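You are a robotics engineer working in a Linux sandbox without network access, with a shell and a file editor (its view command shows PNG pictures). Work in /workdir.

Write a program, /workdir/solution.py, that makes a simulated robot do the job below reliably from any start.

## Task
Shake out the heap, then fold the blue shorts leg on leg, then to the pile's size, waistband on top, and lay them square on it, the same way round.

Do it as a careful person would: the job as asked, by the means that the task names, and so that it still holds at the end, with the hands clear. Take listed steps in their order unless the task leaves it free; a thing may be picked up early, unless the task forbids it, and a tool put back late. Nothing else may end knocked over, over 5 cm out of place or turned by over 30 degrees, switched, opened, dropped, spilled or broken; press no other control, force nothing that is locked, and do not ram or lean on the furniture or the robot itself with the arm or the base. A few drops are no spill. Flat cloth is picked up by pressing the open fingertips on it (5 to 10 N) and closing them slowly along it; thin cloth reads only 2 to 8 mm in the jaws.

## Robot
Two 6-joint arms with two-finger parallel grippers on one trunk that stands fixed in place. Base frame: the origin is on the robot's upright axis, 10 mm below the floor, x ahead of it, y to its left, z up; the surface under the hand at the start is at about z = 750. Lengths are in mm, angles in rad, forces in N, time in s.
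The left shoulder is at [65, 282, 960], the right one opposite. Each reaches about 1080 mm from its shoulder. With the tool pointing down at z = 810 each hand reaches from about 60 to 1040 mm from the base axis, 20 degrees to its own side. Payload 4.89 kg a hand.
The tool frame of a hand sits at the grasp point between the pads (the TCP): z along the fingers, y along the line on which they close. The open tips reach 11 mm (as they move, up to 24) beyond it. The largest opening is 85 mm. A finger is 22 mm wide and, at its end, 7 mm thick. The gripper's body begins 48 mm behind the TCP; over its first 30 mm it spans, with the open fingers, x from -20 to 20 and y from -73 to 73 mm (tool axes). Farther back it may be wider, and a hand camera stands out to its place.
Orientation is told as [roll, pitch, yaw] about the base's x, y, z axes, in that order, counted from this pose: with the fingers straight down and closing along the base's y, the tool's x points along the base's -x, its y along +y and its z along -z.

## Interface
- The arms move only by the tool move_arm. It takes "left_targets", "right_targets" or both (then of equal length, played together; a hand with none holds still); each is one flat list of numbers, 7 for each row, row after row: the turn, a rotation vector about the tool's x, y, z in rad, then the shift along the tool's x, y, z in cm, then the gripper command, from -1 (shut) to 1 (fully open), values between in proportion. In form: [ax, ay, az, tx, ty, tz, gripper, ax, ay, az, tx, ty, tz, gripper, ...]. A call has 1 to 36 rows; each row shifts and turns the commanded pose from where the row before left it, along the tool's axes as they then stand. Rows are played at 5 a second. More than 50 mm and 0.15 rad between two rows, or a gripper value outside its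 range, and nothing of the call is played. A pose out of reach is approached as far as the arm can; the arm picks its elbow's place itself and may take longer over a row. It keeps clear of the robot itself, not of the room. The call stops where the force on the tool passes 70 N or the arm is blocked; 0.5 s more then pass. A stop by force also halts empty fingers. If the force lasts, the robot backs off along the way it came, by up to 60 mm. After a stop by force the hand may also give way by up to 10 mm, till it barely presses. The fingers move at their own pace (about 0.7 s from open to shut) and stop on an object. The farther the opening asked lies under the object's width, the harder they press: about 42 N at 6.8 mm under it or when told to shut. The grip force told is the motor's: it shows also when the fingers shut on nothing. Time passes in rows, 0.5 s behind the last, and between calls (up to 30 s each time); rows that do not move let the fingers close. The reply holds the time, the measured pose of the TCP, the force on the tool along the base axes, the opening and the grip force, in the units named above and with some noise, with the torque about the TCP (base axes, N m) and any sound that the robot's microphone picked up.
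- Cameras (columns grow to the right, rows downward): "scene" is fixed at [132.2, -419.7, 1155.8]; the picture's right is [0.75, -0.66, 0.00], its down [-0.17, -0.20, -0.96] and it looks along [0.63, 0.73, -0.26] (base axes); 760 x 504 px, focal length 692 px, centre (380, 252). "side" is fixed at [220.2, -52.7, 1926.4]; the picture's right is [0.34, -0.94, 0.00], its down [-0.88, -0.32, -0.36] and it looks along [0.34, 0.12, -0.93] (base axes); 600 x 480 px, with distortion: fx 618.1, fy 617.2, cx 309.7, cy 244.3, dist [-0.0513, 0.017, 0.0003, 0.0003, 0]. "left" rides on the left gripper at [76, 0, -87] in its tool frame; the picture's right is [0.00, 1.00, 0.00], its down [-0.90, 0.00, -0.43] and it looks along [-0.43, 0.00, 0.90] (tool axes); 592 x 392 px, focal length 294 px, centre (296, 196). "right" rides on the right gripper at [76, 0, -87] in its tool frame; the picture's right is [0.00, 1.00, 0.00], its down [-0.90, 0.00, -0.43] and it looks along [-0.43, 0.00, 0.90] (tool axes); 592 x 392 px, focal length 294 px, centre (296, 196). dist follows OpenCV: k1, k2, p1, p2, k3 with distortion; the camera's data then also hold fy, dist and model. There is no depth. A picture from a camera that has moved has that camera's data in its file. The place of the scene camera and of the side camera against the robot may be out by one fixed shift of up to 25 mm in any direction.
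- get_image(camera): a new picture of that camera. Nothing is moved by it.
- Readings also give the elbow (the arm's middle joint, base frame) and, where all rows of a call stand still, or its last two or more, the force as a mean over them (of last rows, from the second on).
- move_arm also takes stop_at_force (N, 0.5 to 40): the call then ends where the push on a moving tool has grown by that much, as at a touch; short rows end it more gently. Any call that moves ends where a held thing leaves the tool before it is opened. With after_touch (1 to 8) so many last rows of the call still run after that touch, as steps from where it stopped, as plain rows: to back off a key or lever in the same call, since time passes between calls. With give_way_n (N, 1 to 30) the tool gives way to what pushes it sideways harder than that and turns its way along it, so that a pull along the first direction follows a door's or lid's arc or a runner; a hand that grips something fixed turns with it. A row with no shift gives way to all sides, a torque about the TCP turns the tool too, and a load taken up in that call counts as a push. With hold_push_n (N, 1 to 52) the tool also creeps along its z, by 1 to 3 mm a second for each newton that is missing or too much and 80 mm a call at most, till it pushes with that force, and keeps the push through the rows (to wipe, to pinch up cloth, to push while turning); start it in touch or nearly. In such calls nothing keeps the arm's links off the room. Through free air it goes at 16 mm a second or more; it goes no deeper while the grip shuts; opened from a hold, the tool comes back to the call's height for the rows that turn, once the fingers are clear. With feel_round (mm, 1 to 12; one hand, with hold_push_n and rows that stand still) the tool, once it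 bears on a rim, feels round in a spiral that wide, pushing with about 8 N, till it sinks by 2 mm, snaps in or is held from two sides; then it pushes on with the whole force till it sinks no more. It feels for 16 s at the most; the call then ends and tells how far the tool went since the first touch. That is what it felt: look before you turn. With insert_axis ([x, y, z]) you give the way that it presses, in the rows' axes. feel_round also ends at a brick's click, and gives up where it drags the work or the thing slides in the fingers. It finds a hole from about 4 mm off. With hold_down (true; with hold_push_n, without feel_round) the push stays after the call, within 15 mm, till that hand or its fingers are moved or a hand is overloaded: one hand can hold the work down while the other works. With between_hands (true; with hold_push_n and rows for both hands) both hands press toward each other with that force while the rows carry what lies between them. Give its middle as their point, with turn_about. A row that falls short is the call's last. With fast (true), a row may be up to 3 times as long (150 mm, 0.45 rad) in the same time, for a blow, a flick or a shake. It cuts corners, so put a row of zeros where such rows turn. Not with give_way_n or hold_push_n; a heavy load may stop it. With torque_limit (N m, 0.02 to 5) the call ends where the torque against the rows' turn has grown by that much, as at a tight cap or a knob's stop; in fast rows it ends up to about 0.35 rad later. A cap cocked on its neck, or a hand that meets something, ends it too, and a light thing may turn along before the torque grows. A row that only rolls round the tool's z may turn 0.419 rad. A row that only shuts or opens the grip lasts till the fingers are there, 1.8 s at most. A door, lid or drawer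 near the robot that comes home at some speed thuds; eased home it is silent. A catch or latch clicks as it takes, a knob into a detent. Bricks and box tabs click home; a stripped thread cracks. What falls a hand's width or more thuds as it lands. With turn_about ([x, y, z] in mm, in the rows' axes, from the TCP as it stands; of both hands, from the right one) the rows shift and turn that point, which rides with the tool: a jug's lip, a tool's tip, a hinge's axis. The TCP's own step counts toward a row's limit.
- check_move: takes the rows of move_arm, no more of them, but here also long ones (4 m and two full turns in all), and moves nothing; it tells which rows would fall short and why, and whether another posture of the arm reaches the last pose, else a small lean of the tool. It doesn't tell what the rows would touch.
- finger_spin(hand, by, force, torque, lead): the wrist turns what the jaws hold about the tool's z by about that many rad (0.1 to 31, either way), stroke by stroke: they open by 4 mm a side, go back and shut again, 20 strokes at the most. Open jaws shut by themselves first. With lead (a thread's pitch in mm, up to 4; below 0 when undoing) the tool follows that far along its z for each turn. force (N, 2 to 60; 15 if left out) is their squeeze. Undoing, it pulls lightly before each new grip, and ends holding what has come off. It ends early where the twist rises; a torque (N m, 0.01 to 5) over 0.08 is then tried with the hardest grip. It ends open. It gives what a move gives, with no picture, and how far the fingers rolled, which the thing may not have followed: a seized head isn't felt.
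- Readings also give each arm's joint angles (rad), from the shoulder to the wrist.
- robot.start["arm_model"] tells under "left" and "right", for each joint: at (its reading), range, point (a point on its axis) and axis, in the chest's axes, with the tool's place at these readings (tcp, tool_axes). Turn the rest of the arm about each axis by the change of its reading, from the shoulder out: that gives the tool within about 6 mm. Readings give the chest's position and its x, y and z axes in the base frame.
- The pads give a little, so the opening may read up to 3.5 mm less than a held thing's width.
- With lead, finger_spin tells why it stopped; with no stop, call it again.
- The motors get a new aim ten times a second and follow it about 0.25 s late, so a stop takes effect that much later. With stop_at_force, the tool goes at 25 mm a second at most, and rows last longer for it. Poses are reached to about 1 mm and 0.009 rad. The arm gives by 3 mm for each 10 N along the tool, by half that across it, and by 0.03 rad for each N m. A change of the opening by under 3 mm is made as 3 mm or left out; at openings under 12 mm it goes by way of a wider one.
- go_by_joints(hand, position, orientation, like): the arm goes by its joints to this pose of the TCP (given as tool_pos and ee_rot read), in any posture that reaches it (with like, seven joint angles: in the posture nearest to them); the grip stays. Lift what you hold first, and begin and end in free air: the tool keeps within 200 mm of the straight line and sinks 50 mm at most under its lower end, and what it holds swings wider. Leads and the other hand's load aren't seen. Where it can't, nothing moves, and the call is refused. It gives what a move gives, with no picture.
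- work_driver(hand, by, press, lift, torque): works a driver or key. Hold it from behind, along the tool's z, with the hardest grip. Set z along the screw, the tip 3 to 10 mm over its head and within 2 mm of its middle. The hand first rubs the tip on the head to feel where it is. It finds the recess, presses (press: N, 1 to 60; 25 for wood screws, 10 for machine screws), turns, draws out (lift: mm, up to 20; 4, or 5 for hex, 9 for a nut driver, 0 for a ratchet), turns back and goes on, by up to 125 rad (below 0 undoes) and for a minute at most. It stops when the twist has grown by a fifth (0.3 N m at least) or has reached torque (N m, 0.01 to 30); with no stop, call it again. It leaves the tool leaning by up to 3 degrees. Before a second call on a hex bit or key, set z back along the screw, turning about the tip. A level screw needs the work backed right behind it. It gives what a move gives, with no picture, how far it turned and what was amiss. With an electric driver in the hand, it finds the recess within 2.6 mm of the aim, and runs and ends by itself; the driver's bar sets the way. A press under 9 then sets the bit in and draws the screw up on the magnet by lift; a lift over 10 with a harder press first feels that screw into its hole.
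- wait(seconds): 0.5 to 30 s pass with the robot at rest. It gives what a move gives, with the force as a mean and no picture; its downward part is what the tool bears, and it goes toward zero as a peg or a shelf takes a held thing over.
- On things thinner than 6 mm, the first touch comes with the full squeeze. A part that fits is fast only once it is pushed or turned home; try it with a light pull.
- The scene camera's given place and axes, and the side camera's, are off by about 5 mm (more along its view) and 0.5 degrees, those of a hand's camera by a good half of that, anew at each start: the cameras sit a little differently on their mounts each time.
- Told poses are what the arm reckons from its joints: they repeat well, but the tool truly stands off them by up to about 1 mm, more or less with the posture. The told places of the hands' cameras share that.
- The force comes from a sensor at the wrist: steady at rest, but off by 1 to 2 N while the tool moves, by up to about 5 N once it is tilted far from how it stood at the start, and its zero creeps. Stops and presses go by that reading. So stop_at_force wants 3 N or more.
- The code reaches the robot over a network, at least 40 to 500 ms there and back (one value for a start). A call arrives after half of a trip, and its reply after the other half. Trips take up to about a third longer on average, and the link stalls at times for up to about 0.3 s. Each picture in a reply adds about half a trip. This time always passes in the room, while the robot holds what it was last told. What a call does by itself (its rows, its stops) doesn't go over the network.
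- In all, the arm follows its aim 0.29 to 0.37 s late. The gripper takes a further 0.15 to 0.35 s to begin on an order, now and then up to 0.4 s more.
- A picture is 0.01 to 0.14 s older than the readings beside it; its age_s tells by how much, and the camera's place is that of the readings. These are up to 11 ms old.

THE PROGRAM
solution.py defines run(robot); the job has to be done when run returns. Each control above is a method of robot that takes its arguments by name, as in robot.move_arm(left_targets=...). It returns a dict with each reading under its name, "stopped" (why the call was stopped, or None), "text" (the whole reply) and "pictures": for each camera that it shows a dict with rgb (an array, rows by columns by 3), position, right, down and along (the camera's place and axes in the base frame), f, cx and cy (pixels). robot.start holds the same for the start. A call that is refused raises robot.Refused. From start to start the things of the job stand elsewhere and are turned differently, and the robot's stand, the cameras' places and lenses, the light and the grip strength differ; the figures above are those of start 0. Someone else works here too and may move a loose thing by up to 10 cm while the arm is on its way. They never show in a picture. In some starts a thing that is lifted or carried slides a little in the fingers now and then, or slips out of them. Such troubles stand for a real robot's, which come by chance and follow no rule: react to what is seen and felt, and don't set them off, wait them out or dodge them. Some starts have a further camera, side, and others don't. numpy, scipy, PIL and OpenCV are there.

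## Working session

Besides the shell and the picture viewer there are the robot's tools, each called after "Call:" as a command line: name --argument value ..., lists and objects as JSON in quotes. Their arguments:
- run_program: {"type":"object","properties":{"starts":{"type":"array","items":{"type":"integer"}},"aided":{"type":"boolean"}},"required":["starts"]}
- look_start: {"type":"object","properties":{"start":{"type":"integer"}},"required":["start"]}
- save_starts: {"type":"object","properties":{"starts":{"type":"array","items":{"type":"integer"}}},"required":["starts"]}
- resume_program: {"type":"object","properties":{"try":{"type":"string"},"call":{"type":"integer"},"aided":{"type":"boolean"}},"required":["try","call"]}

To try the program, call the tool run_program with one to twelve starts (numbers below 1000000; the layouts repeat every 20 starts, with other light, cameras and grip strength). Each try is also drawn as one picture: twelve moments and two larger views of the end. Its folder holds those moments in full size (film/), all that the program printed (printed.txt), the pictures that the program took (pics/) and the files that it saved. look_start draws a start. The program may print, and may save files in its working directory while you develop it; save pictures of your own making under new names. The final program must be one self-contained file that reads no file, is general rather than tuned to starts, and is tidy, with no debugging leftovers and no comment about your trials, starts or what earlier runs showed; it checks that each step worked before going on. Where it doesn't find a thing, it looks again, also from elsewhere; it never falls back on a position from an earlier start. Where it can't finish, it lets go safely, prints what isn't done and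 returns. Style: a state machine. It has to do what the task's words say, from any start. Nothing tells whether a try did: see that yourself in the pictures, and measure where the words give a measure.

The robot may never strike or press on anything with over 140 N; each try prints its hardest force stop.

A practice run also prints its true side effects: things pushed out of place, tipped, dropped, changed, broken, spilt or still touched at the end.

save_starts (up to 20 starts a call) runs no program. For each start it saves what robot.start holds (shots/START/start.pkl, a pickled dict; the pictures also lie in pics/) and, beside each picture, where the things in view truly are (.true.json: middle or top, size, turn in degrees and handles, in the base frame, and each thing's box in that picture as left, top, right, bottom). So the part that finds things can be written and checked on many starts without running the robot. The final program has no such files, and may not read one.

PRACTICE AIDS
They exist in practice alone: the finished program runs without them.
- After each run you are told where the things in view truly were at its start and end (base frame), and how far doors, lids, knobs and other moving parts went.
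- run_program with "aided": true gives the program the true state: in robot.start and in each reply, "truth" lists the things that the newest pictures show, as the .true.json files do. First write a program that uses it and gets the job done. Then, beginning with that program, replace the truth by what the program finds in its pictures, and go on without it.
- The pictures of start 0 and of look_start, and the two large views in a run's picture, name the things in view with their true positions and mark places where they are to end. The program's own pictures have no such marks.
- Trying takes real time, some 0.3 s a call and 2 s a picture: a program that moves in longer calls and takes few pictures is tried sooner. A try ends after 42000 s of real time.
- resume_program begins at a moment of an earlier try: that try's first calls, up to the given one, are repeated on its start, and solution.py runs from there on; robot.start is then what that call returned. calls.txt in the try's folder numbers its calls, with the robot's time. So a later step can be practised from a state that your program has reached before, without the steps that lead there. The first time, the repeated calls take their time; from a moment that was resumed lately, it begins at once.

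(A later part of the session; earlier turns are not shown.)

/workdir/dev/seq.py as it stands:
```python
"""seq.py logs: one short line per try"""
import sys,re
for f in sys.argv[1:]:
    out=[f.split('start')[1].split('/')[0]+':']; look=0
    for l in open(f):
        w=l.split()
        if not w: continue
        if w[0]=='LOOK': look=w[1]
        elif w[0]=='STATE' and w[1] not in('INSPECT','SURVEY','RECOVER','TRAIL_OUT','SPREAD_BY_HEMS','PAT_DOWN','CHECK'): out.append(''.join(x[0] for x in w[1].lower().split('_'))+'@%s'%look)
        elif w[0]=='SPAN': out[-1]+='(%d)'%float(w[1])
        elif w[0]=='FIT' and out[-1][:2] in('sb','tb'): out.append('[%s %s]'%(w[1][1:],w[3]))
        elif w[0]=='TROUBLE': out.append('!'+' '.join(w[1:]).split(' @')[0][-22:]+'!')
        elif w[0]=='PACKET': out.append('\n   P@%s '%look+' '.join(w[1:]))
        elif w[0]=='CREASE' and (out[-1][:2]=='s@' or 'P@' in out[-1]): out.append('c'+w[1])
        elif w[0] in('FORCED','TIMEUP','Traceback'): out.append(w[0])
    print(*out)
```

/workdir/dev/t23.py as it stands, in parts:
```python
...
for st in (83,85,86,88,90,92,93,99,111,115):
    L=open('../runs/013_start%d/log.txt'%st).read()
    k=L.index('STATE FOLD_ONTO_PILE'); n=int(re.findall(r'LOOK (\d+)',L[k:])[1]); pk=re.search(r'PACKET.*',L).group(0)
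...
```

Call:
run_program --starts '[120,121,122,123,124,125,126,127,128,129,130,131]' --aided true

```text
start 120: the program ran to its end; ended at 427 s after 168 calls; force stops 0; side effects: none; picture: runs/014_start120/film.png
truly, at the start (base frame, mm): blue shorts middle [625.0, 84.0, 767.0], its own corners (two of the hem, then the upper outer ends) [[602.0, 130.0, 738.0], [600.0, 17.0, 738.0], [574.0, 24.0, 765.0], [571.0, 102.0, 738.0]], the middle of its top edge [651.0, 2.0, 786.0], 21% lying open; folded shorts middle [436.0, 412.0, 770.0], turned -79.0 degrees; folded shorts middle [432.0, 403.0, 753.0], turned -81.0 degrees; work board middle [441.0, 411.0, 741.0], turned -80.0 degrees; letter flap of flat 7 middle [614.0, -501.0, 1037.0], turned to -0.0 degrees (shut 0.0, open 80.0); letter box door of flat 7 middle [613.0, -501.0, 1003.0], turned to 0.0 degrees (shut 0.0, open 88.0); letter box door of flat 5 middle [613.0, -501.0, 1128.0], turned to 0.0 degrees (shut 0.0, open 88.0); letter flap of flat 5 middle [614.0, -501.0, 1162.0], turned to -0.0 degrees (shut 0.0, open 80.0)
truly, at the end (base frame, mm): blue shorts middle [416.0, 428.0, 788.0], its own corners (two of the hem, then the upper outer ends) [[486.0, 287.0, 780.0], [517.0, 265.0, 786.0], [574.0, 427.0, 791.0], [570.0, 427.0, 808.0]], the middle of its top edge [529.0, 595.0, 806.0], 31% lying open; letter box door of flat 6 middle [344.0, -521.0, 1128.0], turned to 0.0 degrees (shut 0.0, open 88.0); letter flap of flat 5 middle [614.0, -501.0, 1162.0], turned to -0.0 degrees (shut 0.0, open 80.0)
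truly, parts that move: letter flap of flat 7 turns from 0 (shut) to 80 (open) degrees: -0 at the start, -0 to -0 on the way, -0 at the end; letter box door of flat 7 turns from 0 (shut) to 88 (open) degrees: 0 at the start, 0 to 0 on the way, 0 at the end; letter box door of flat 5 turns from 0 (shut) to 88 (open) degrees: 0 at the start, 0 to 0 on the way, 0 at the end; letter flap of flat 5 turns from 0 (shut) to 80 (open) degrees: -0 at the start, -0 to -0 on the way, -0 at the end; letter box door of flat 6 turns from 0 (shut) to 88 (open) degrees: 0 at the start, 0 to 0 on the way, 0 at the end; letter box door of flat 8 turns from 0 (shut) to 88 (open) degrees: 0 at the start, 0 to 0 on the way, 0 at the end; letter box lock of flat 7 turns from 0 (shut) to 90 (open) degrees: 0 at the start, 0 to 0 on the way, 0 at the end; letter flap of flat 8 turns from 0 (shut) to 80 (open) degrees: -0 at the start, -0 to -0 on the way, -0 at the end

start 121: the program ran to its end; ended at 685 s after 258 calls; force stops 0; side effects: none; picture: runs/014_start121/film.png
truly, at the start (base frame, mm): blue shorts middle [655.0, -136.0, 779.0], its own corners (two of the hem, then the upper outer ends) [[607.0, -121.0, 747.0], [605.0, -239.0, 747.0], [712.0, -259.0, 750.0], [748.0, -113.0, 749.0]], the middle of its top edge [670.0, -213.0, 747.0], 18% lying open; folded shorts middle [528.0, 194.0, 779.0], turned -95.0 degrees; folded shorts middle [519.0, 183.0, 762.0], turned -97.0 degrees; work board middle [533.0, 191.0, 750.0], turned -96.0 degrees
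truly, at the end (base frame, mm): blue shorts middle [514.0, 220.0, 797.0], its own corners (two of the hem, then the upper outer ends) [[528.0, 85.0, 788.0], [575.0, 60.0, 801.0], [659.0, 152.0, 790.0], [664.0, 157.0, 813.0]], the middle of its top edge [685.0, 327.0, 803.0], 30% lying open
truly, parts that move: letter box door of flat 7 turns from 0 (shut) to 88 (open) degrees: 0 at the start, 0 to 0 on the way, 0 at the end
dev time up

start 122: the program ran to its end; ended at 658 s after 277 calls; force stops 0; side effects: none; picture: runs/014_start122/film.png
truly, at the start (base frame, mm): blue shorts middle [653.0, 76.0, 767.0], its own corners (two of the hem, then the upper outer ends) [[677.0, 29.0, 738.0], [677.0, 142.0, 738.0], [703.0, 136.0, 765.0], [707.0, 58.0, 738.0]], the middle of its top edge [626.0, 157.0, 786.0], 21% lying open; folded shorts middle [396.0, 392.0, 769.0], turned -83.0 degrees; folded shorts middle [390.0, 378.0, 753.0], turned -86.0 degrees; work board middle [401.0, 390.0, 741.0], turned -85.0 degrees; letter box door of flat 5 middle [624.0, -499.0, 1128.0], turned to 0.0 degrees (shut 0.0, open 88.0); letter flap of flat 7 middle [624.0, -500.0, 1036.0], turned to -0.0 degrees (shut 0.0, open 80.0); letter flap of flat 5 middle [624.0, -500.0, 1161.0], turned to -0.0 degrees (shut 0.0, open 80.0); letter box door of flat 7 middle [624.0, -499.0, 1003.0], turned to 0.0 degrees (shut 0.0, open 88.0); letter box lock of flat 5 middle [526.0, -522.0, 1111.0], turned to 0.0 degrees (shut 0.0, open 90.0); letter box lock of flat 7 middle [526.0, -522.0, 986.0], turned to 0.0 degrees (shut 0.0, open 90.0); letter box door of flat 6 middle [355.0, -524.0, 1128.0], turned to 0.0 degrees (shut 0.0, open 88.0); letter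 flap of flat 8 middle [356.0, -525.0, 1036.0], turned to -0.0 degrees (shut 0.0, open 80.0); letter flap of flat 6 middle [356.0, -525.0, 1161.0], turned to -0.0 degrees (shut 0.0, open 80.0); letter box door of flat 8 middle [355.0, -524.0, 1003.0], turned to 0.0 degrees (shut 0.0, open 88.0)
truly, at the end (base frame, mm): blue shorts middle [373.0, 413.0, 788.0], its own corners (two of the hem, then the upper outer ends) [[446.0, 261.0, 779.0], [458.0, 268.0, 801.0], [531.0, 385.0, 792.0], [521.0, 382.0, 802.0]], the middle of its top edge [515.0, 549.0, 804.0], 30% lying open; letter flap of flat 6 middle [356.0, -525.0, 1161.0], turned to -0.0 degrees (shut 0.0, open 80.0); letter box door of flat 6 middle [355.0, -524.0, 1128.0], turned to 0.0 degrees (shut 0.0, open 88.0); letter flap of flat 5 middle [624.0, -500.0, 1161.0], turned to -0.0 degrees (shut 0.0, open 80.0)
truly, parts that move: letter box door of flat 5 turns from 0 (shut) to 88 (open) degrees: 0 at the start, 0 to 0 on the way, 0 at the end; letter flap of flat 7 turns from 0 (shut) to 80 (open) degrees: -0 at the start, -0 to -0 on the way, -0 at the end; letter flap of flat 5 turns from 0 (shut) to 80 (open) degrees: -0 at the start, -0 to -0 on the way, -0 at the end; letter box door of flat 7 turns from 0 (shut) to 88 (open) degrees: 0 at the start, 0 to 0 on the way, 0 at the end; letter box lock of flat 5 turns from 0 (shut) to 90 (open) degrees: 0 at the start, 0 to 0 on the way, 0 at the end; letter box lock of flat 7 turns from 0 (shut) to 90 (open) degrees: 0 at the start, 0 to 0 on the way, 0 at the end; letter box door of flat 6 turns from 0 (shut) to 88 (open) degrees: 0 at the start, 0 to 0 on the way, 0 at the end; letter flap of flat 8 turns from 0 (shut) to 80 (open) degrees: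 -0 at the start, -0 to -0 on the way, -0 at the end

start 123: the program ran to its end; ended at 577 s after 231 calls; force stops 0; side effects: none; picture: runs/014_start123/film.png
truly, at the start (base frame, mm): blue shorts middle [655.0, -40.0, 764.0], its own corners (two of the hem, then the upper outer ends) [[671.0, -90.0, 734.0], [689.0, 22.0, 734.0], [714.0, 11.0, 762.0], [705.0, -67.0, 734.0]], the middle of its top edge [642.0, 45.0, 783.0], 21% lying open; folded shorts middle [508.0, 337.0, 766.0], turned -78.0 degrees; folded shorts middle [502.0, 334.0, 750.0], turned -81.0 degrees; work board middle [514.0, 335.0, 737.0], turned -79.0 degrees
truly, at the end (base frame, mm): blue shorts middle [746.0, -133.0, 742.0], its own corners (two of the hem, then the upper outer ends) [[783.0, 176.0, 734.0], [453.0, -262.0, 748.0], [815.0, -389.0, 756.0], [644.0, -95.0, 753.0]], the middle of its top edge [728.0, -257.0, 739.0], 58% lying open
truly, parts that move: letter box door of flat 8 turns from 0 (shut) to 88 (open) degrees: 0 at the start, 0 to 0 on the way, 0 at the end; letter box lock of flat 7 turns from 0 (shut) to 90 (open) degrees: 0 at the start, 0 to 0 on the way, 0 at the end; letter flap of flat 8 turns from 0 (shut) to 80 (open) degrees: -0 at the start, -0 to -0 on the way, -0 at the end; letter box door of flat 7 turns from 0 (shut) to 88 (open) degrees: 0 at the start, 0 to 0 on the way, 0 at the end; letter flap of flat 7 turns from 0 (shut) to 80 (open) degrees: -0 at the start, -0 to -0 on the way, -0 at the end; letter box door of flat 5 turns from 0 (shut) to 88 (open) degrees: 0 at the start, 0 to 0 on the way, 0 at the end
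dev time up

start 124: the program ran to its end; ended at 439 s after 182 calls; force stops 0; side effects: none; picture: runs/014_start124/film.png
truly, at the start (base frame, mm): blue shorts middle [630.0, -33.0, 771.0], its own corners (two of the hem, then the upper outer ends) [[678.0, -48.0, 739.0], [682.0, 70.0, 739.0], [575.0, 91.0, 742.0], [537.0, -55.0, 741.0]], the middle of its top edge [616.0, 44.0, 739.0], 18% lying open; folded shorts middle [475.0, 376.0, 771.0], turned -98.0 degrees; folded shorts middle [465.0, 368.0, 755.0], turned -101.0 degrees; work board middle [480.0, 373.0, 743.0], turned -99.0 degrees; guest towel middle [794.0, -547.0, 762.0], its own corners [[754.0, -545.0, 741.0], [873.0, -632.0, 741.0], [911.0, -510.0, 741.0], [639.0, -522.0, 741.0]], 26% lying open
truly, at the end (base frame, mm): blue shorts middle [467.0, 393.0, 789.0], its own corners (two of the hem, then the upper outer ends) [[495.0, 271.0, 809.0], [464.0, 225.0, 781.0], [603.0, 301.0, 792.0], [624.0, 341.0, 781.0]], the middle of its top edge [639.0, 485.0, 797.0], 31% lying open
truly, parts that move: letter box door of flat 8 turns from 0 (shut) to 88 (open) degrees: 0 at the start, 0 to 0 on the way, 0 at the end; letter box lock of flat 7 turns from 0 (shut) to 90 (open) degrees: 0 at the start, 0 to 0 on the way, 0 at the end; letter flap of flat 8 turns from 0 (shut) to 80 (open) degrees: -0 at the start, -0 to -0 on the way, -0 at the end; letter box door of flat 7 turns from 0 (shut) to 88 (open) degrees: 0 at the start, 0 to 0 on the way, 0 at the end; letter flap of flat 7 turns from 0 (shut) to 80 (open) degrees: -0 at the start, -0 to -0 on the way, -0 at the end; letter box door of flat 5 turns from 0 (shut) to 88 (open) degrees: 0 at the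 start, 0 to 0 on the way, 0 at the end

start 125: the program ran to its end; ended at 434 s after 177 calls; force stops 0; side effects: none; picture: runs/014_start125/film.png
truly, at the start (base frame, mm): blue shorts middle [637.0, 47.0, 779.0], its own corners (two of the hem, then the upper outer ends) [[686.0, 39.0, 747.0], [673.0, 156.0, 747.0], [564.0, 162.0, 750.0], [547.0, 12.0, 749.0]], the middle of its top edge [612.0, 121.0, 747.0], 18% lying open; letter flap of flat 7 middle [604.0, -513.0, 1046.0], turned to -0.0 degrees (shut 0.0, open 80.0); letter box door of flat 5 middle [604.0, -512.0, 1138.0], turned to 0.0 degrees (shut 0.0, open 88.0); letter box door of flat 7 middle [604.0, -512.0, 1013.0], turned to 0.0 degrees (shut 0.0, open 88.0); letter box lock of flat 5 middle [505.0, -532.0, 1121.0], turned to 0.0 degrees (shut 0.0, open 90.0); letter flap of flat 5 middle [604.0, -513.0, 1171.0], turned to -0.0 degrees (shut 0.0, open 80.0); letter box lock of flat 7 middle [505.0, -532.0, 996.0], turned to 0.0 degrees (shut 0.0, open 90.0); letter flap of flat 8 middle [334.0, -529.0, 1046.0], turned to -0.0 degrees (shut 0.0, open 80.0); letter box door of flat 6 middle [334.0, -528.0, 1138.0], turned to 0.0 degrees (shut 0.0, open 88.0); letter box door of flat 8 middle [334.0, -528.0, 1013.0], turned to 0.0 degrees (shut 0.0, open 88.0); letter flap of flat 6 middle [334.0, -529.0, 1171.0], turned to -0.0 degrees (shut 0.0, open 80.0); folded shorts middle [439.0, 421.0, 779.0], turned -86.0 degrees; folded shorts middle [433.0, 407.0, 763.0], turned -88.0 degrees; work board middle [445.0, 419.0, 751.0], turned -87.0 degrees
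truly, at the end (base frame, mm): blue shorts middle [433.0, 440.0, 799.0], its own corners (two of the hem, then the upper outer ends) [[507.0, 302.0, 796.0], [479.0, 272.0, 788.0], [570.0, 383.0, 814.0], [588.0, 398.0, 798.0]], the middle of its top edge [577.0, 568.0, 803.0], 30% lying open; letter flap of flat 6 middle [334.0, -529.0, 1171.0], turned to -0.0 degrees (shut 0.0, open 80.0); letter box door of flat 6 middle [334.0, -528.0, 1138.0], turned to 0.0 degrees (shut 0.0, open 88.0); letter flap of flat 5 middle [604.0, -513.0, 1171.0], turned to -0.0 degrees (shut 0.0, open 80.0)
truly, parts that move: letter flap of flat 7 turns from 0 (shut) to 80 (open) degrees: -0 at the start, -0 to -0 on the way, -0 at the end; letter box door of flat 5 turns from 0 (shut) to 88 (open) degrees: 0 at the start, 0 to 0 on the way, 0 at the end; letter box door of flat 7 turns from 0 (shut) to 88 (open) degrees: 0 at the start, 0 to 0 on the way, -0 at the end; letter box lock of flat 5 turns from 0 (shut) to 90 (open) degrees: 0 at the start, 0 to 0 on the way, 0 at the end; letter flap of flat 5 turns from 0 (shut) to 80 (open) degrees: -0 at the start, -0 to -0 on the way, -0 at the end; letter box lock of flat 7 turns from 0 (shut) to 90 (open) degrees: 0 at the start, 0 to 0 on the way, 0 at the end; letter flap of flat 8 turns from 0 (shut) to 80 (open) degrees: -0 at the start, -0 to -0 on the way, -0 at the end; letter box door of flat 6 turns from 0 (shut) to 88 (open) degrees: 0 at the start, 0 to 0 on the way, 0 at the end

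start 126: the program ran to its end; ended at 757 s after 322 calls; force stops 0; side effects: none; picture: runs/014_start126/film.png
truly, at the start (base frame, mm): blue shorts middle [604.0, 29.0, 776.0], its own corners (two of the hem, then the upper outer ends) [[585.0, 78.0, 746.0], [573.0, -34.0, 746.0], [548.0, -25.0, 774.0], [552.0, 53.0, 746.0]], the middle of its top edge [621.0, -55.0, 795.0], 21% lying open; folded shorts middle [464.0, 404.0, 778.0], turned -97.0 degrees; folded shorts middle [456.0, 398.0, 762.0], turned -99.0 degrees; work board middle [469.0, 400.0, 749.0], turned -98.0 degrees
truly, at the end (base frame, mm): blue shorts middle [451.0, 417.0, 796.0], its own corners (two of the hem, then the upper outer ends) [[457.0, 256.0, 798.0], [499.0, 258.0, 796.0], [604.0, 344.0, 799.0], [604.0, 364.0, 807.0]], the middle of its top edge [633.0, 511.0, 814.0], 32% lying open; letter flap of flat 5 middle [534.0, -552.0, 1170.0], turned to -0.0 degrees (shut 0.0, open 80.0)
truly, parts that move: letter flap of flat 5 turns from 0 (shut) to 80 (open) degrees: -0 at the start, -0 to -0 on the way, -0 at the end; letter box door of flat 8 turns from 0 (shut) to 88 (open) degrees: 0 at the start, 0 to 0 on the way, 0 at the end; letter box lock of flat 7 turns from 0 (shut) to 90 (open) degrees: 0 at the start, 0 to 0 on the way, 0 at the end; letter flap of flat 8 turns from 0 (shut) to 80 (open) degrees: -0 at the start, -0 to -0 on the way, -0 at the end; letter box door of flat 7 turns from 0 (shut) to 88 (open) degrees: 0 at the start, 0 to 0 on the way, 0 at the end; letter flap of flat 7 turns from 0 (shut) to 80 (open) degrees: -0 at the start, -0 to -0 on the way, -0 at the end; letter box door of flat 5 turns from 0 (shut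) to 88 (open) degrees: 0 at the start, 0 to 0 on the way, 0 at the end
dev time up

start 127: the program ran to its end; ended at 479 s after 196 calls; force stops 0; side effects: none; picture: runs/014_start127/film.png
truly, at the start (base frame, mm): blue shorts middle [644.0, -90.0, 773.0], its own corners (two of the hem, then the upper outer ends) [[629.0, -39.0, 744.0], [608.0, -150.0, 744.0], [583.0, -139.0, 771.0], [594.0, -62.0, 744.0]], the middle of its top edge [654.0, -175.0, 792.0], 21% lying open; folded shorts middle [545.0, 272.0, 776.0], turned -104.0 degrees; folded shorts middle [539.0, 269.0, 759.0], turned -107.0 degrees; work board middle [550.0, 268.0, 747.0], turned -106.0 degrees
truly, at the end (base frame, mm): blue shorts middle [533.0, 302.0, 794.0], its own corners (two of the hem, then the upper outer ends) [[551.0, 131.0, 798.0], [506.0, 158.0, 790.0], [665.0, 217.0, 814.0], [677.0, 220.0, 798.0]], the middle of its top edge [714.0, 384.0, 802.0], 31% lying open
truly, parts that move: letter box door of flat 8 turns from 0 (shut) to 88 (open) degrees: 0 at the start, 0 to 0 on the way, 0 at the end; letter box door of flat 7 turns from 0 (shut) to 88 (open) degrees: 0 at the start, 0 to 0 on the way, 0 at the end; letter flap of flat 7 turns from 0 (shut) to 80 (open) degrees: -0 at the start, -0 to -0 on the way, -0 at the end; letter box lock of flat 7 turns from 0 (shut) to 90 (open) degrees: 0 at the start, 0 to 0 on the way, 0 at the end

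start 128: the program ran to its end; ended at 598 s after 237 calls; force stops 0; side effects: none; picture: runs/014_start128/film.png
truly, at the start (base frame, mm): blue shorts middle [647.0, 21.0, 774.0], its own corners (two of the hem, then the upper outer ends) [[598.0, 28.0, 743.0], [614.0, -88.0, 743.0], [723.0, -91.0, 746.0], [736.0, 58.0, 744.0]], the middle of its top edge [674.0, -52.0, 743.0], 18% lying open; folded shorts middle [454.0, 342.0, 774.0], turned -93.0 degrees; folded shorts middle [448.0, 338.0, 758.0], turned -95.0 degrees; work board middle [459.0, 339.0, 746.0], turned -94.0 degrees
truly, at the end (base frame, mm): blue shorts middle [664.0, -42.0, 748.0], its own corners (two of the hem, then the upper outer ends) [[886.0, 218.0, 743.0], [877.0, -293.0, 779.0], [437.0, -220.0, 752.0], [464.0, 150.0, 756.0]], the middle of its top edge [440.0, -31.0, 747.0], 75% lying open
truly, parts that move: letter box door of flat 8 turns from 0 (shut) to 88 (open) degrees: 0 at the start, 0 to 0 on the way, 0 at the end; letter box lock of flat 7 turns from 0 (shut) to 90 (open) degrees: 0 at the start, 0 to 0 on the way, 0 at the end; letter flap of flat 8 turns from 0 (shut) to 80 (open) degrees: -0 at the start, -0 to -0 on the way, -0 at the end; letter box door of flat 7 turns from 0 (shut) to 88 (open) degrees: 0 at the start, 0 to 0 on the way, 0 at the end; letter flap of flat 7 turns from 0 (shut) to 80 (open) degrees: -0 at the start, -0 to -0 on the way, -0 at the end; letter box door of flat 5 turns from 0 (shut) to 88 (open) degrees: 0 at the start, 0 to 0 on the way, 0 at the end; letter flap of flat 5 turns from 0 (shut) to 80 (open) degrees: -0 at the start, -0 to -0 on the way, -0 at the end
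dev time up

start 129: the program ran to its end; ended at 830 s after 349 calls; force stops 1, the hardest at 75 N; side effects: none; picture: runs/014_start129/film.png
truly, at the start (base frame, mm): blue shorts middle [674.0, -104.0, 763.0], its own corners (two of the hem, then the upper outer ends) [[689.0, -154.0, 734.0], [710.0, -43.0, 734.0], [735.0, -54.0, 761.0], [724.0, -132.0, 734.0]], the middle of its top edge [664.0, -18.0, 782.0], 21% lying open; letter box door of flat 5 middle [532.0, -661.0, 1124.0], turned to 0.0 degrees (shut 0.0, open 88.0); letter flap of flat 5 middle [532.0, -662.0, 1157.0], turned to -0.0 degrees (shut 0.0, open 80.0); letter flap of flat 7 middle [532.0, -662.0, 1032.0], turned to -0.0 degrees (shut 0.0, open 80.0); letter box door of flat 7 middle [532.0, -661.0, 999.0], turned to 0.0 degrees (shut 0.0, open 88.0); letter box lock of flat 5 middle [431.0, -664.0, 1107.0], turned to 0.0 degrees (shut 0.0, open 90.0); folded shorts middle [527.0, 263.0, 765.0], turned -99.0 degrees; folded shorts middle [518.0, 255.0, 749.0], turned -102.0 degrees; letter box lock of flat 7 middle [431.0, -664.0, 982.0], turned to 0.0 degrees (shut 0.0, open 90.0); work board middle [532.0, 259.0, 737.0], turned -101.0 degrees; letter box door of flat 6 middle [264.0, -632.0, 1124.0], turned to 0.0 degrees (shut 0.0, open 88.0); letter flap of flat 6 middle [264.0, -633.0, 1157.0], turned to -0.0 degrees (shut 0.0, open 80.0); letter flap of flat 8 middle [264.0, -633.0, 1032.0], turned to -0.0 degrees (shut 0.0, open 80.0); letter box door of flat 8 middle [264.0, -632.0, 999.0], turned to 0.0 degrees (shut 0.0, open 88.0); guest towel middle [808.0, -634.0, 756.0], its own corners [[768.0, -630.0, 735.0], [884.0, -720.0, 735.0], [926.0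, -600.0, 735.0], [653.0, -605.0, 735.0]], 26% lying open
truly, at the end (base frame, mm): blue shorts middle [511.0, 287.0, 784.0], its own corners (two of the hem, then the upper outer ends) [[562.0, 107.0, 789.0], [521.0, 122.0, 783.0], [646.0, 208.0, 792.0], [659.0, 243.0, 783.0]], the middle of its top edge [675.0, 387.0, 790.0], 31% lying open
truly, parts that move: letter box door of flat 5 turns from 0 (shut) to 88 (open) degrees: 0 at the start, 0 to 0 on the way, 0 at the end; letter flap of flat 5 turns from 0 (shut) to 80 (open) degrees: -0 at the start, -0 to -0 on the way, -0 at the end; letter flap of flat 7 turns from 0 (shut) to 80 (open) degrees: -0 at the start, -0 to -0 on the way, -0 at the end; letter box door of flat 7 turns from 0 (shut) to 88 (open) degrees: 0 at the start, 0 to 0 on the way, 0 at the end; letter box lock of flat 5 turns from 0 (shut) to 90 (open) degrees: 0 at the start, 0 to 0 on the way, 0 at the end; letter box lock of flat 7 turns from 0 (shut) to 90 (open) degrees: 0 at the start, 0 to 0 on the way, 0 at the end; letter box door of flat 6 turns from 0 (shut) to 88 (open) degrees: 0 at the start, 0 to 0 on the way, 0 at the end; letter flap of flat 6 turns from 0 (shut) to 80 (open) degrees: -0 at the start, -0 to -0 on the way, -0 at the end

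start 130: the program ran to its end; ended at 598 s after 231 calls; force stops 0; side effects: none; picture: runs/014_start130/film.png
truly, at the start (base frame, mm): blue shorts middle [629.0, 4.0, 762.0], its own corners (two of the hem, then the upper outer ends) [[646.0, -45.0, 733.0], [662.0, 67.0, 733.0], [687.0, 56.0, 760.0], [680.0, -21.0, 733.0]], the middle of its top edge [614.0, 89.0, 781.0], 21% lying open; folded shorts middle [433.0, 416.0, 764.0], turned -92.0 degrees; folded shorts middle [425.0, 403.0, 748.0], turned -95.0 degrees; work board middle [438.0, 413.0, 736.0], turned -93.0 degrees
truly, at the end (base frame, mm): blue shorts middle [419.0, 433.0, 785.0], its own corners (two of the hem, then the upper outer ends) [[452.0, 267.0, 777.0], [430.0, 251.0, 765.0], [560.0, 367.0, 783.0], [577.0, 407.0, 786.0]], the middle of its top edge [577.0, 546.0, 788.0], 31% lying open; work board middle [858.0, 142.0, 1356.0], turned -93.0 degrees
truly, parts that move: letter box door of flat 8 turns from 0 (shut) to 88 (open) degrees: 0 at the start, 0 to 0 on the way, 0 at the end; letter box lock of flat 7 turns from 0 (shut) to 90 (open) degrees: 0 at the start, 0 to 0 on the way, 0 at the end; letter flap of flat 8 turns from 0 (shut) to 80 (open) degrees: -0 at the start, -0 to -0 on the way, -0 at the end; letter box door of flat 7 turns from 0 (shut) to 88 (open) degrees: 0 at the start, 0 to 0 on the way, 0 at the end; letter flap of flat 7 turns from 0 (shut) to 80 (open) degrees: -0 at the start, -0 to -0 on the way, -0 at the end; letter box door of flat 5 turns from 0 (shut) to 88 (open) degrees: 0 at the start, 0 to 0 on the way, 0 at the end; letter flap of flat 5 turns from 0 (shut) to 80 (open) degrees: -0 at the start, -0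 to -0 on the way, -0 at the end

start 131: the program ran to its end; ended at 591 s after 245 calls; force stops 0; side effects: none; picture: runs/014_start131/film.png
truly, at the start (base frame, mm): blue shorts middle [673.0, 36.0, 770.0], its own corners (two of the hem, then the upper outer ends) [[698.0, -10.0, 741.0], [697.0, 103.0, 740.0], [723.0, 97.0, 768.0], [728.0, 19.0, 741.0]], the middle of its top edge [646.0, 118.0, 789.0], 21% lying open; letter box door of flat 7 middle [646.0, -538.0, 1006.0], turned to 0.0 degrees (shut 0.0, open 88.0); letter flap of flat 7 middle [646.0, -539.0, 1039.0], turned to -0.0 degrees (shut 0.0, open 80.0); letter box door of flat 5 middle [646.0, -538.0, 1131.0], turned to 0.0 degrees (shut 0.0, open 88.0); letter box lock of flat 7 middle [548.0, -562.0, 989.0], turned to 0.0 degrees (shut 0.0, open 90.0); letter flap of flat 5 middle [646.0, -539.0, 1164.0], turned to -0.0 degrees (shut 0.0, open 80.0); letter box lock of flat 5 middle [548.0, -562.0, 1114.0], turned to 0.0 degrees (shut 0.0, open 90.0); letter flap of flat 8 middle [378.0, -565.0, 1039.0], turned to -0.0 degrees (shut 0.0, open 80.0); letter box door of flat 8 middle [377.0, -564.0, 1006.0], turned to 0.0 degrees (shut 0.0, open 88.0); folded shorts middle [426.0, 385.0, 772.0], turned -78.0 degrees; folded shorts middle [422.0, 375.0, 756.0], turned -80.0 degrees; letter box door of flat 6 middle [377.0, -564.0, 1131.0], turned to 0.0 degrees (shut 0.0, open 88.0); work board middle [432.0, 383.0, 744.0], turned -79.0 degrees; letter flap of flat 6 middle [378.0, -565.0, 1164.0], turned to -0.0 degrees (shut 0.0, open 80.0)
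truly, at the end (base frame, mm): blue shorts middle [660.0, -46.0, 747.0], its own corners (two of the hem, then the upper outer ends) [[910.0, -249.0, 746.0], [853.0, 252.0, 743.0], [433.0, 119.0, 757.0], [457.0, -249.0, 757.0]], the middle of its top edge [429.0, -73.0, 745.0], 79% lying open
truly, parts that move: letter box door of flat 7 turns from 0 (shut) to 88 (open) degrees: 0 at the start, 0 to 0 on the way, 0 at the end; letter flap of flat 7 turns from 0 (shut) to 80 (open) degrees: -0 at the start, -0 to -0 on the way, -0 at the end; letter box door of flat 5 turns from 0 (shut) to 88 (open) degrees: 0 at the start, 0 to 0 on the way, 0 at the end; letter box lock of flat 7 turns from 0 (shut) to 90 (open) degrees: 0 at the start, 0 to 0 on the way, 0 at the end; letter flap of flat 5 turns from 0 (shut) to 80 (open) degrees: -0 at the start, -0 to -0 on the way, -0 at the end; letter box lock of flat 5 turns from 0 (shut) to 90 (open) degrees: 0 at the start, 0 to 0 on the way, 0 at the end; letter flap of flat 8 turns from 0 (shut) to 80 (open) degrees: -0 at the start, -0 to -0 on the way, -0 at the end; letter box door of flat 8 turns from 0 (shut) to 88 (open) degrees: 0 at the start, 0 to 0 on the way, 0 at the end
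dev time up
```

```bash
cd /workdir; python3 dev/seq.py runs/014_start*/log.txt; for d in runs/014_start*; do echo -n "${d#*start}:$(grep -m1 STATE $d/log.txt | cut -d' ' -f3) "; done; echo; grep -h "STOP" runs/014_start129/log.txt | grep -v "stop_at_force" | cut -c1-400
```

```text
120: tc@2 tc@3 tt@3(572) tc@5 tt@5(516) tc@7 tt@7(579) sbw@9(336) [.89 g-8,23] fl@10 s@11 s@12 c0.84 fop@13 
   P@16 [ 0. 9. 5. -1.] turn 0.04 share 0.85 moved 0.00 c0.96
121: tc@2 tc@3 tt@3(580) tc@5 tt@5(580) sbw@7(341) [.87 g-7,22] fl@8 s@9 s@10 s@11 tc@12 tc@13 tt@13(580) sbw@15(345) [.88 g-6,21] fl@16 s@17 s@18 c1.39 s@19 c1.21 fop@20 
   P@23 [ 6. -2. 11. -26.] turn 0.00 share 0.76 moved 0.00 c0.80 !ey are not of its size! TIMEUP
122: tc@2 tc@3 tt@3(580) sbw@5(332) [.82 g-6,34] fl@6 s@7 s@8 c0.70 fop@9 
   P@12 [-5. 4. 7. -8.] turn 0.01 share 0.93 moved 0.00 c0.51 FORCED sbw@13 !e no room for the move! sbw@14 !e no room for the move! sbw@15 !e no room for the move! tc@16 tt@16(449) !o not hold far corners! tt@17(442) !o not hold far corners! tt@18(551) tc@20 tt@20(580) sbw@22(330) [.79 g-8,44] fl@23 s@24 s@25 c0.67 fop@26 
   P@29 [ 1. 2. 6. -17.] turn -0.04 share 0.90 moved 0.00 c0.51
123: tc@2 tc@3 tt@3(580) tc@5 tt@5(580) sbw@7(329) [.73 g-4,45] fl@8 s@9 s@10 c1.41 s@11 !s now the measured one! tc@12 tc@13 tt@13(452) sbw@15(309) [.36 g-31,298] tc@16 tt@16(477) tc@18 tt@18(576) TIMEUP
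124: tc@2 ! pinch caught no cloth! tc@3 tc@4 !ped out of the fingers! tc@5 tc@6 tt@6(580) tc@8 ! pinch caught no cloth! tc@9 tt@9(580) sbw@11(326) [.83 g-2,45] fl@12 s@13 s@14 c0.76 fop@15 
   P@18 [ 7. -1. 6. -11.] turn -0.06 share 0.85 moved 0.00 c0.76
125: tc@2 tc@3 tt@3 !ped out of the fingers! tt@4(505) sbw@6(336) [.74 g-6,72] sbw@7(338) [.77 g-6,68] th@8(580) sbw@9(330) [.76 g-4,41] fl@10 s@11 s@12 c0.67 fop@13 
   P@16 [11. -5. -1. 1.] turn -0.05 share 0.93 moved 0.00 c0.61
126: tc@2 tc@3 ! pinch caught no cloth! tc@4 tt@4(580) sbw@6(309) [.68 g-25,35] tbf@7 !e no room for the move! fl@8 s@9 s@10 c1.05 fop@11 
   P@14 [ 7. -0. 19. -17.] turn -0.02 share 0.77 moved 0.00 c1.19 !ey are not of its size! sbw@15 ! pinch caught no cloth! tc@16 tt@16 ! pinch caught no cloth! tt@17(580) tc@19 tt@19(520) tc@21 tt@21(580) sbw@23(314) [.72 g-20,31] tbf@24 !e no room for the move! fl@25 s@26 s@27 c0.94 fop@28 
   P@31 [ 3. -2. 24. -5.] turn -0.01 share 0.81 moved 0.00 c0.75 !ey are not of its size! TIMEUP
127: tc@2 !ped out of the fingers! tc@3 tc@4 tt@4 ! pinch caught no cloth! tt@5(579) tc@7 ! pinch caught no cloth! tc@8 tt@8 ! pinch caught no cloth! tt@9 !ped out of the fingers! tt@10(543) sbw@12(331) [.64 g-2,43] fl@13 s@14 s@15 c0.74 fop@16 
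   P@19 [ 0. 5. 6. -12.] turn -0.03 share 0.91 moved 0.00 c0.65
128: tc@2 tc@3 tt@3(579) sbw@5(331) [.73 g-7,68] sbw@6(324) [.78 g-3,34] fl@7 s@8 s@9 c0.94 fop@10 
   P@13 [ 1. 0. 7. -1.] turn -0.03 share 0.84 moved 0.00 c0.88 FORCED sbw@14 !e no room for the move! sbw@15 !e no room for the move! sbw@16 !e no room for the move! tc@17 tt@17(468) tc@19 tt@19(573) tc@21 tt@21(580) tc@23 tt@23(579) TIMEUP
129: tc@2 !ped out of the fingers! tc@3 tc@4 ! pinch caught no cloth! tc@5 tt@5(580) sbw@7(296) [.58 g-28,87] tbf@8 !clear way for the arms! sbw@9(278) [.62 g-13,60] th@10(580) sbw@11(311) [.59 g-9,73] sbw@12(317) [.80 g-5,31] fl@13 s@14 s@15 c1.44 s@16 c1.43 s@17 c1.72 tc@18 tc@19 ! pinch caught no cloth! tc@20 tt@20(580) sbw@22(328) [.90 g-6,36] fl@23 s@24 s@25 c1.66 s@26 c0.68 fop@27 
   P@30 [-10. 3. 7. -8.] turn 0.03 share 0.94 moved 0.00 c0.55
130: tc@2 tc@3 tt@3 !ped out of the fingers! tt@4(532) tc@6 !ped out of the fingers! tc@7 !ped out of the fingers! tc@8 tc@9 ! pinch caught no cloth! tc@10 tt@10 ! pinch caught no cloth! tt@11(497) tc@13 tt@13(580) sbw@15(328) [.86 g-8,35] fl@16 s@17 s@18 c0.70 fop@19 
   P@22 [6. 0. 8. 7.] turn -0.09 share 0.78 moved 0.00 c0.72
131: tc@2 tc@3 ! pinch caught no cloth! tc@4 tt@4 !ped out of the fingers! tt@5(580) sbw@7(329) [.77 g-13,59] sbw@8(321) [.83 g-9,57] fl@9 s@10 s@11 c0.87 fop@12 
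   P@15 [12. -3. 7. -0.] turn 0.00 share 0.76 moved 0.00 c0.53 !ey are not of its size! tc@16 ! pinch caught no cloth! tc@17 ! pinch caught no cloth! tc@18 tt@18 ! pinch caught no cloth! tt@19(580) tc@21 ! pinch caught no cloth! tc@22 tt@22(580) TIMEUP
120:38 121:38 122:38 123:38 124:26 125:26 126:26 127:26 128:38 129:26 130:26 131:26 
#18 t44.3 w303 n14 {'fast': True} STOP stopped in row 5 (right hand): the held thing left the tool; the comma | r [684, -209, 982] F[-0.2, -0.2, -0.2] o0.0
#176 t432.4 w5047 n3  STOP stopped in row 3 (left hand): the held thing left the tool; the comman | l [761, -113, 814] F[-0.1, -0.2, 0.1] o2.4 | r [832, -289, 830] F[0.0, 0.5, -0.5] o1.3
#180 t442.1 w5102 n12 {'hold_push_n': 2} STOP stopped in row 12 (right hand): the force on the tool passed its limit | r [633, -320, 761] F[0.6, -0.1, 1.6] o0.8 stops so far: 1, the hardest at 75 N
#202 t484.3 w5307 n3  STOP stopped in row 3 (right hand): the held thing left the tool; the comma | l [781, -126, 817] F[-0.2, -0.2, -0.1] o1.5 | r [840, -308, 829] F[-0.3, 0.7, -0.5] o1.5 stops so far: 1, the hardest at 75 N
#212 t506.3 w5429 n3  STOP stopped in row 3 (right hand): the held thing left the tool; the comma | l [508, -141, 815] F[-0.3, 0.4, 0.3] o1.5 | r [403, -339, 825] F[-0.3, 0.6, -0.8] o1.5 stops so far: 1, the hardest at 75 N
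#299 t722.8 w6502 n3  STOP stopped in row 3 (right hand): the held thing left the tool; the comma | l [647, -102, 821] F[-0.4, 0.7, 0.8] o1.3 | r [621, -340, 829] F[-0.2, 0.6, -0.3] o1.5 stops so far: 1, the hardest at 75 N
#304 t733.9 w6547 n3  STOP stopped in row 3 (left hand): the held thing left the tool; the comman | l [384, -337, 824] F[0.1, -0.3, -0.6] o1.3 | r [495, -142, 820] F[0.1, 1.0, -0.3] o1.5 stops so far: 1, the hardest at 75 N
#322 t772.8 w6717 n3  STOP stopped in row 3 (right hand): the held thing left the tool; the comma | l [379, -354, 828] F[-0.2, -0.5, -0.6] o1.3 | r [491, -157, 824] F[-0.5, 0.9, -0.2] o1.3 stops so far: 1, the hardest at 75 N
#341 t815.1 w6985 n3  STOP stopped in row 3 (right hand): the held thing left the tool; the comma | l [459, 373, 871] F[0.1, 0.0, -0.5] o35.6 | r [433, 207, 864] F[0.1, 0.2, -0.7] o43.5 stops so far: 1, the hardest at 75 N
#345 t823.4 w7024 n3  STOP stopped in row 3 (left hand): the held thing left the tool; the comman | l [403, 193, 866] F[-0.5, -0.3, -0.7] o44.8 | r [431, 341, 869] F[0.3, 0.8, -0.5] o43.5 stops so far: 1, the hardest at 75 N
```

```bash
cd /workdir/dev; cat packs.py flats.py looks.py; grep -c "held thing left" ../runs/01[234]_start*/log.txt | grep -v ":0" | sed 's/..\/runs\///; s/\/log.txt//' | tr '\n' ' '
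```

```text
"""packs.py OUT COLS W dirs/pkls: last look at the pile, with the pile's outline, plus the scene crop"""
from lib import *
def pile_of(d):
    l=read_look(d+'/look02.pkl'); return find_pile(l['V'][0],l['R'],l['R'].z+42)[0]
def true_pile(st):
    T=[t for f in glob.glob(f'/workdir/shots/{st%20}/pics/*.true.json') for t in json.load(open(f))['things'] if t['name']=='folded shorts']
    t=max(T,key=lambda t:t['centre'][2]); a=np.radians(t['yaw']+90); return Frame(*np.array(t['centre'][:2])-Frame(0,0,a).at((133.5,154)),a)
def pack(f,scene=None):
    st=int(f.split('start')[1].split('/')[0].split('_')[0]); G=true_pile(st); d=read_look(f); R=d['R']; v=d['V'][0]
    S,W=np.mgrid[-70:350:1.1,-70:400:1.1]; P=np.dstack([G.at(np.dstack([S,W])),np.full(S.shape,R.z+52)])
    g=np.median(v.rgb[v.blue()][:,2])
    im=np.ascontiguousarray(np.clip(cv2.remap(v.rgb,v.project(P).astype(np.float32),None,cv2.INTER_CUBIC)*165/g,0,255).astype(np.uint8)[...,::-1])
    cv2.polylines(im,[((PACKET[:,::-1]+70)/1.1).astype(np.int32)],True,(0,255,255))
    t=d['truth']
    if t:
        for p,c in zip(t['own_corners']+[t['neck']],[(0,255,0)]*2+[(0,0,255)]*2+[(255,0,255)]): cv2.circle(im,((G.own(np.array(p[:2]))[::-1]+70)/1.1).astype(int).tolist(),4,c,1)
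        cv2.putText(im,'h %d'%(t['top_z']-R.z-42),(340,15),0,.55,(0,0,255),2)
    return im
def side(f,h=60):
    st=int(f.split('start')[1].split('/')[0].split('_')[0]); G=true_pile(st); c=load(f)
    p=np.array([c['right'],c['down'],c['along']])@(np.r_[G.at((133,154)),742+h]-c['position']); x,y=c['cx']+c['f']*p[0]/p[2],c['cy']+c['f']*p[1]/p[2]; r=240*c['f']/p[2]
    return cv2.resize(cv2.getRectSubPix(np.ascontiguousarray(c['rgb'][...,::-1]).astype(np.uint8),(int(2*r),int(r)),(x,y)),(428,214),interpolation=cv2.INTER_CUBIC)
if __name__=='__main__':
    ims=[]
    for a in sys.argv[4:]:
        if a.endswith('pkl'): ims.append(pack(a))
        elif a.endswith('png'): ims.append(side(a))
        else:
            im=pack(sorted(glob.glob(a+'/look*.pkl'))[-1]); sc=sorted(glob.glob(a+'/pics/*scene.png'))
            ims.append(np.vstack([im,side(sc[-1])]) if sc else im)
    mont(ims,sys.argv[1],int(sys.argv[2]),int(sys.argv[3]),[a.split('runs/')[1].replace('_start','_').replace('look','').replace('.pkl','') for a in sys.argv[4:]])
"""flats.py OUT COLS W pkls: looks in the fitted frame of the whole pattern"""
from lib import *
def flat(f):
    d=read_look(f); R=d['R']; m=cloth_region(d['V'],R.z+3); half=m.sum()*4<140000
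    P0=HALF if half else WHOLE
    F,sh=fit_pattern(P0,m,[R.yaw])
    v=max(d['V'],key=lambda v:cv2.Laplacian(cv2.GaussianBlur(v.rgb,(0,0),.7),-1).std())
    S,W=np.mgrid[-40:510:1.1,(-40 if half else -340):340:1.1]; P=np.dstack([F.at(np.dstack([S,W])),np.full(S.shape,R.z+5)])
    g=np.median(v.rgb[v.blue()][:,2])
    im=np.ascontiguousarray(np.clip((cv2.remap(v.rgb,v.project(P).astype(np.float32),None,cv2.INTER_CUBIC)/g).clip(0)**1.5*175,0,255).astype(np.uint8)[...,::-1])
    o=np.array([40 if half else 340,40])
    for p in P0: cv2.circle(im,((p[::-1]+o)/1.1).astype(int).tolist(),2,(0,255,255),-1)
    t=d['truth']
    if t:
        for p,c in zip(t['own_corners']+[t['neck']],[(0,255,0)]*2+[(0,0,255)]*2+[(255,0,255)]): cv2.circle(im,((F.own(np.array(p[:2]))[::-1]+o)/1.1).astype(int).tolist(),4,c,1)
        cv2.putText(im,'h%d %.2f'%(t['top_z']-R.z,sh),(im.shape[1]-130,18),0,.65,(0,0,255),2)
    return im
if __name__=='__main__':
    fs=sys.argv[4:]
    mont([flat(f) for f in fs],sys.argv[1],int(sys.argv[2]),int(sys.argv[3]),[f.split('start')[1].replace('look','')[:-4] for f in fs])
"""looks.py OUT COLS WIDTH files...: top views of saved looks with truth marks"""
from lib import *
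def read_look(f):
    d=pickle.load(open(f,'rb'))
    for v in d['views']: v['rgb']=cv2.imdecode(v['png'],1)
    d['V']=[View(v,h,d['poses']) for v,h in zip(d['views'],d['hands'])]
    d['R']=Room(*d['room']) if d['room'] else None
    return d
def top(d,marks=True,z=None):
    z=z or (d['R'].z if d['R'] else 745)+4; V=d['V']
    V=sorted(V,key=lambda v:-cv2.Laplacian(cv2.GaussianBlur(v.rgb,(0,0),.7),-1).std())
    im=V[0].plan(z)
    if len(V)>1: im=np.where(V[0].shows(z)[...,None],im,V[1].plan(z))
    im=up(255*(np.clip(im,0,255)/255)**.8)
    t=d['truth']
    if t and marks:
        for p,c in zip(t['own_corners']+[t['neck']],[(0,255,0)]*2+[(0,0,255)]*2+[(255,0,255)]): cv2.circle(im,px(p),4,c,1)
    return im
def crop(im): return im[40:450,160:660]
if __name__=='__main__':
    fs=sys.argv[4:]
    mont([crop(top(read_look(f))) for f in fs],sys.argv[1],int(sys.argv[2]),int(sys.argv[3]),[f.split('start')[1].replace('look','')[:-4] for f in fs])
012_start74:2 012_start76:2 012_start78:3 012_start80:2 012_start82:2 012_start84:2 012_start87:2 012_start95:5 012_start97:2 013_start111:1 013_start115:3 013_start83:2 013_start85:2 013_start86:3 013_start88:1 013_start90:2 013_start92:1 013_start93:1 013_start99:2 014_start120:5 014_start121:2 014_start122:4 014_start123:2 014_start124:3 014_start125:2 014_start126:2 014_start127:3 014_start128:1 014_start129:9 014_start130:3 014_start131:3 
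```

```bash
cd /workdir/dev; R=../runs/014_start; python3 packs.py ../v/a.png 4 450 ${R}120/look16.pkl ${R}121/look23.pkl ${R}122/look12.pkl ${R}122/look29.pkl ${R}124/look18.pkl ${R}125/look16.pkl ${R}126/look14.pkl ${R}126/look31.pkl ${R}127/look19.pkl ${R}128/look13.pkl ${R}129/look30.pkl ${R}130/look22.pkl ${R}131/look15.pkl
```

```text
(no output)
```

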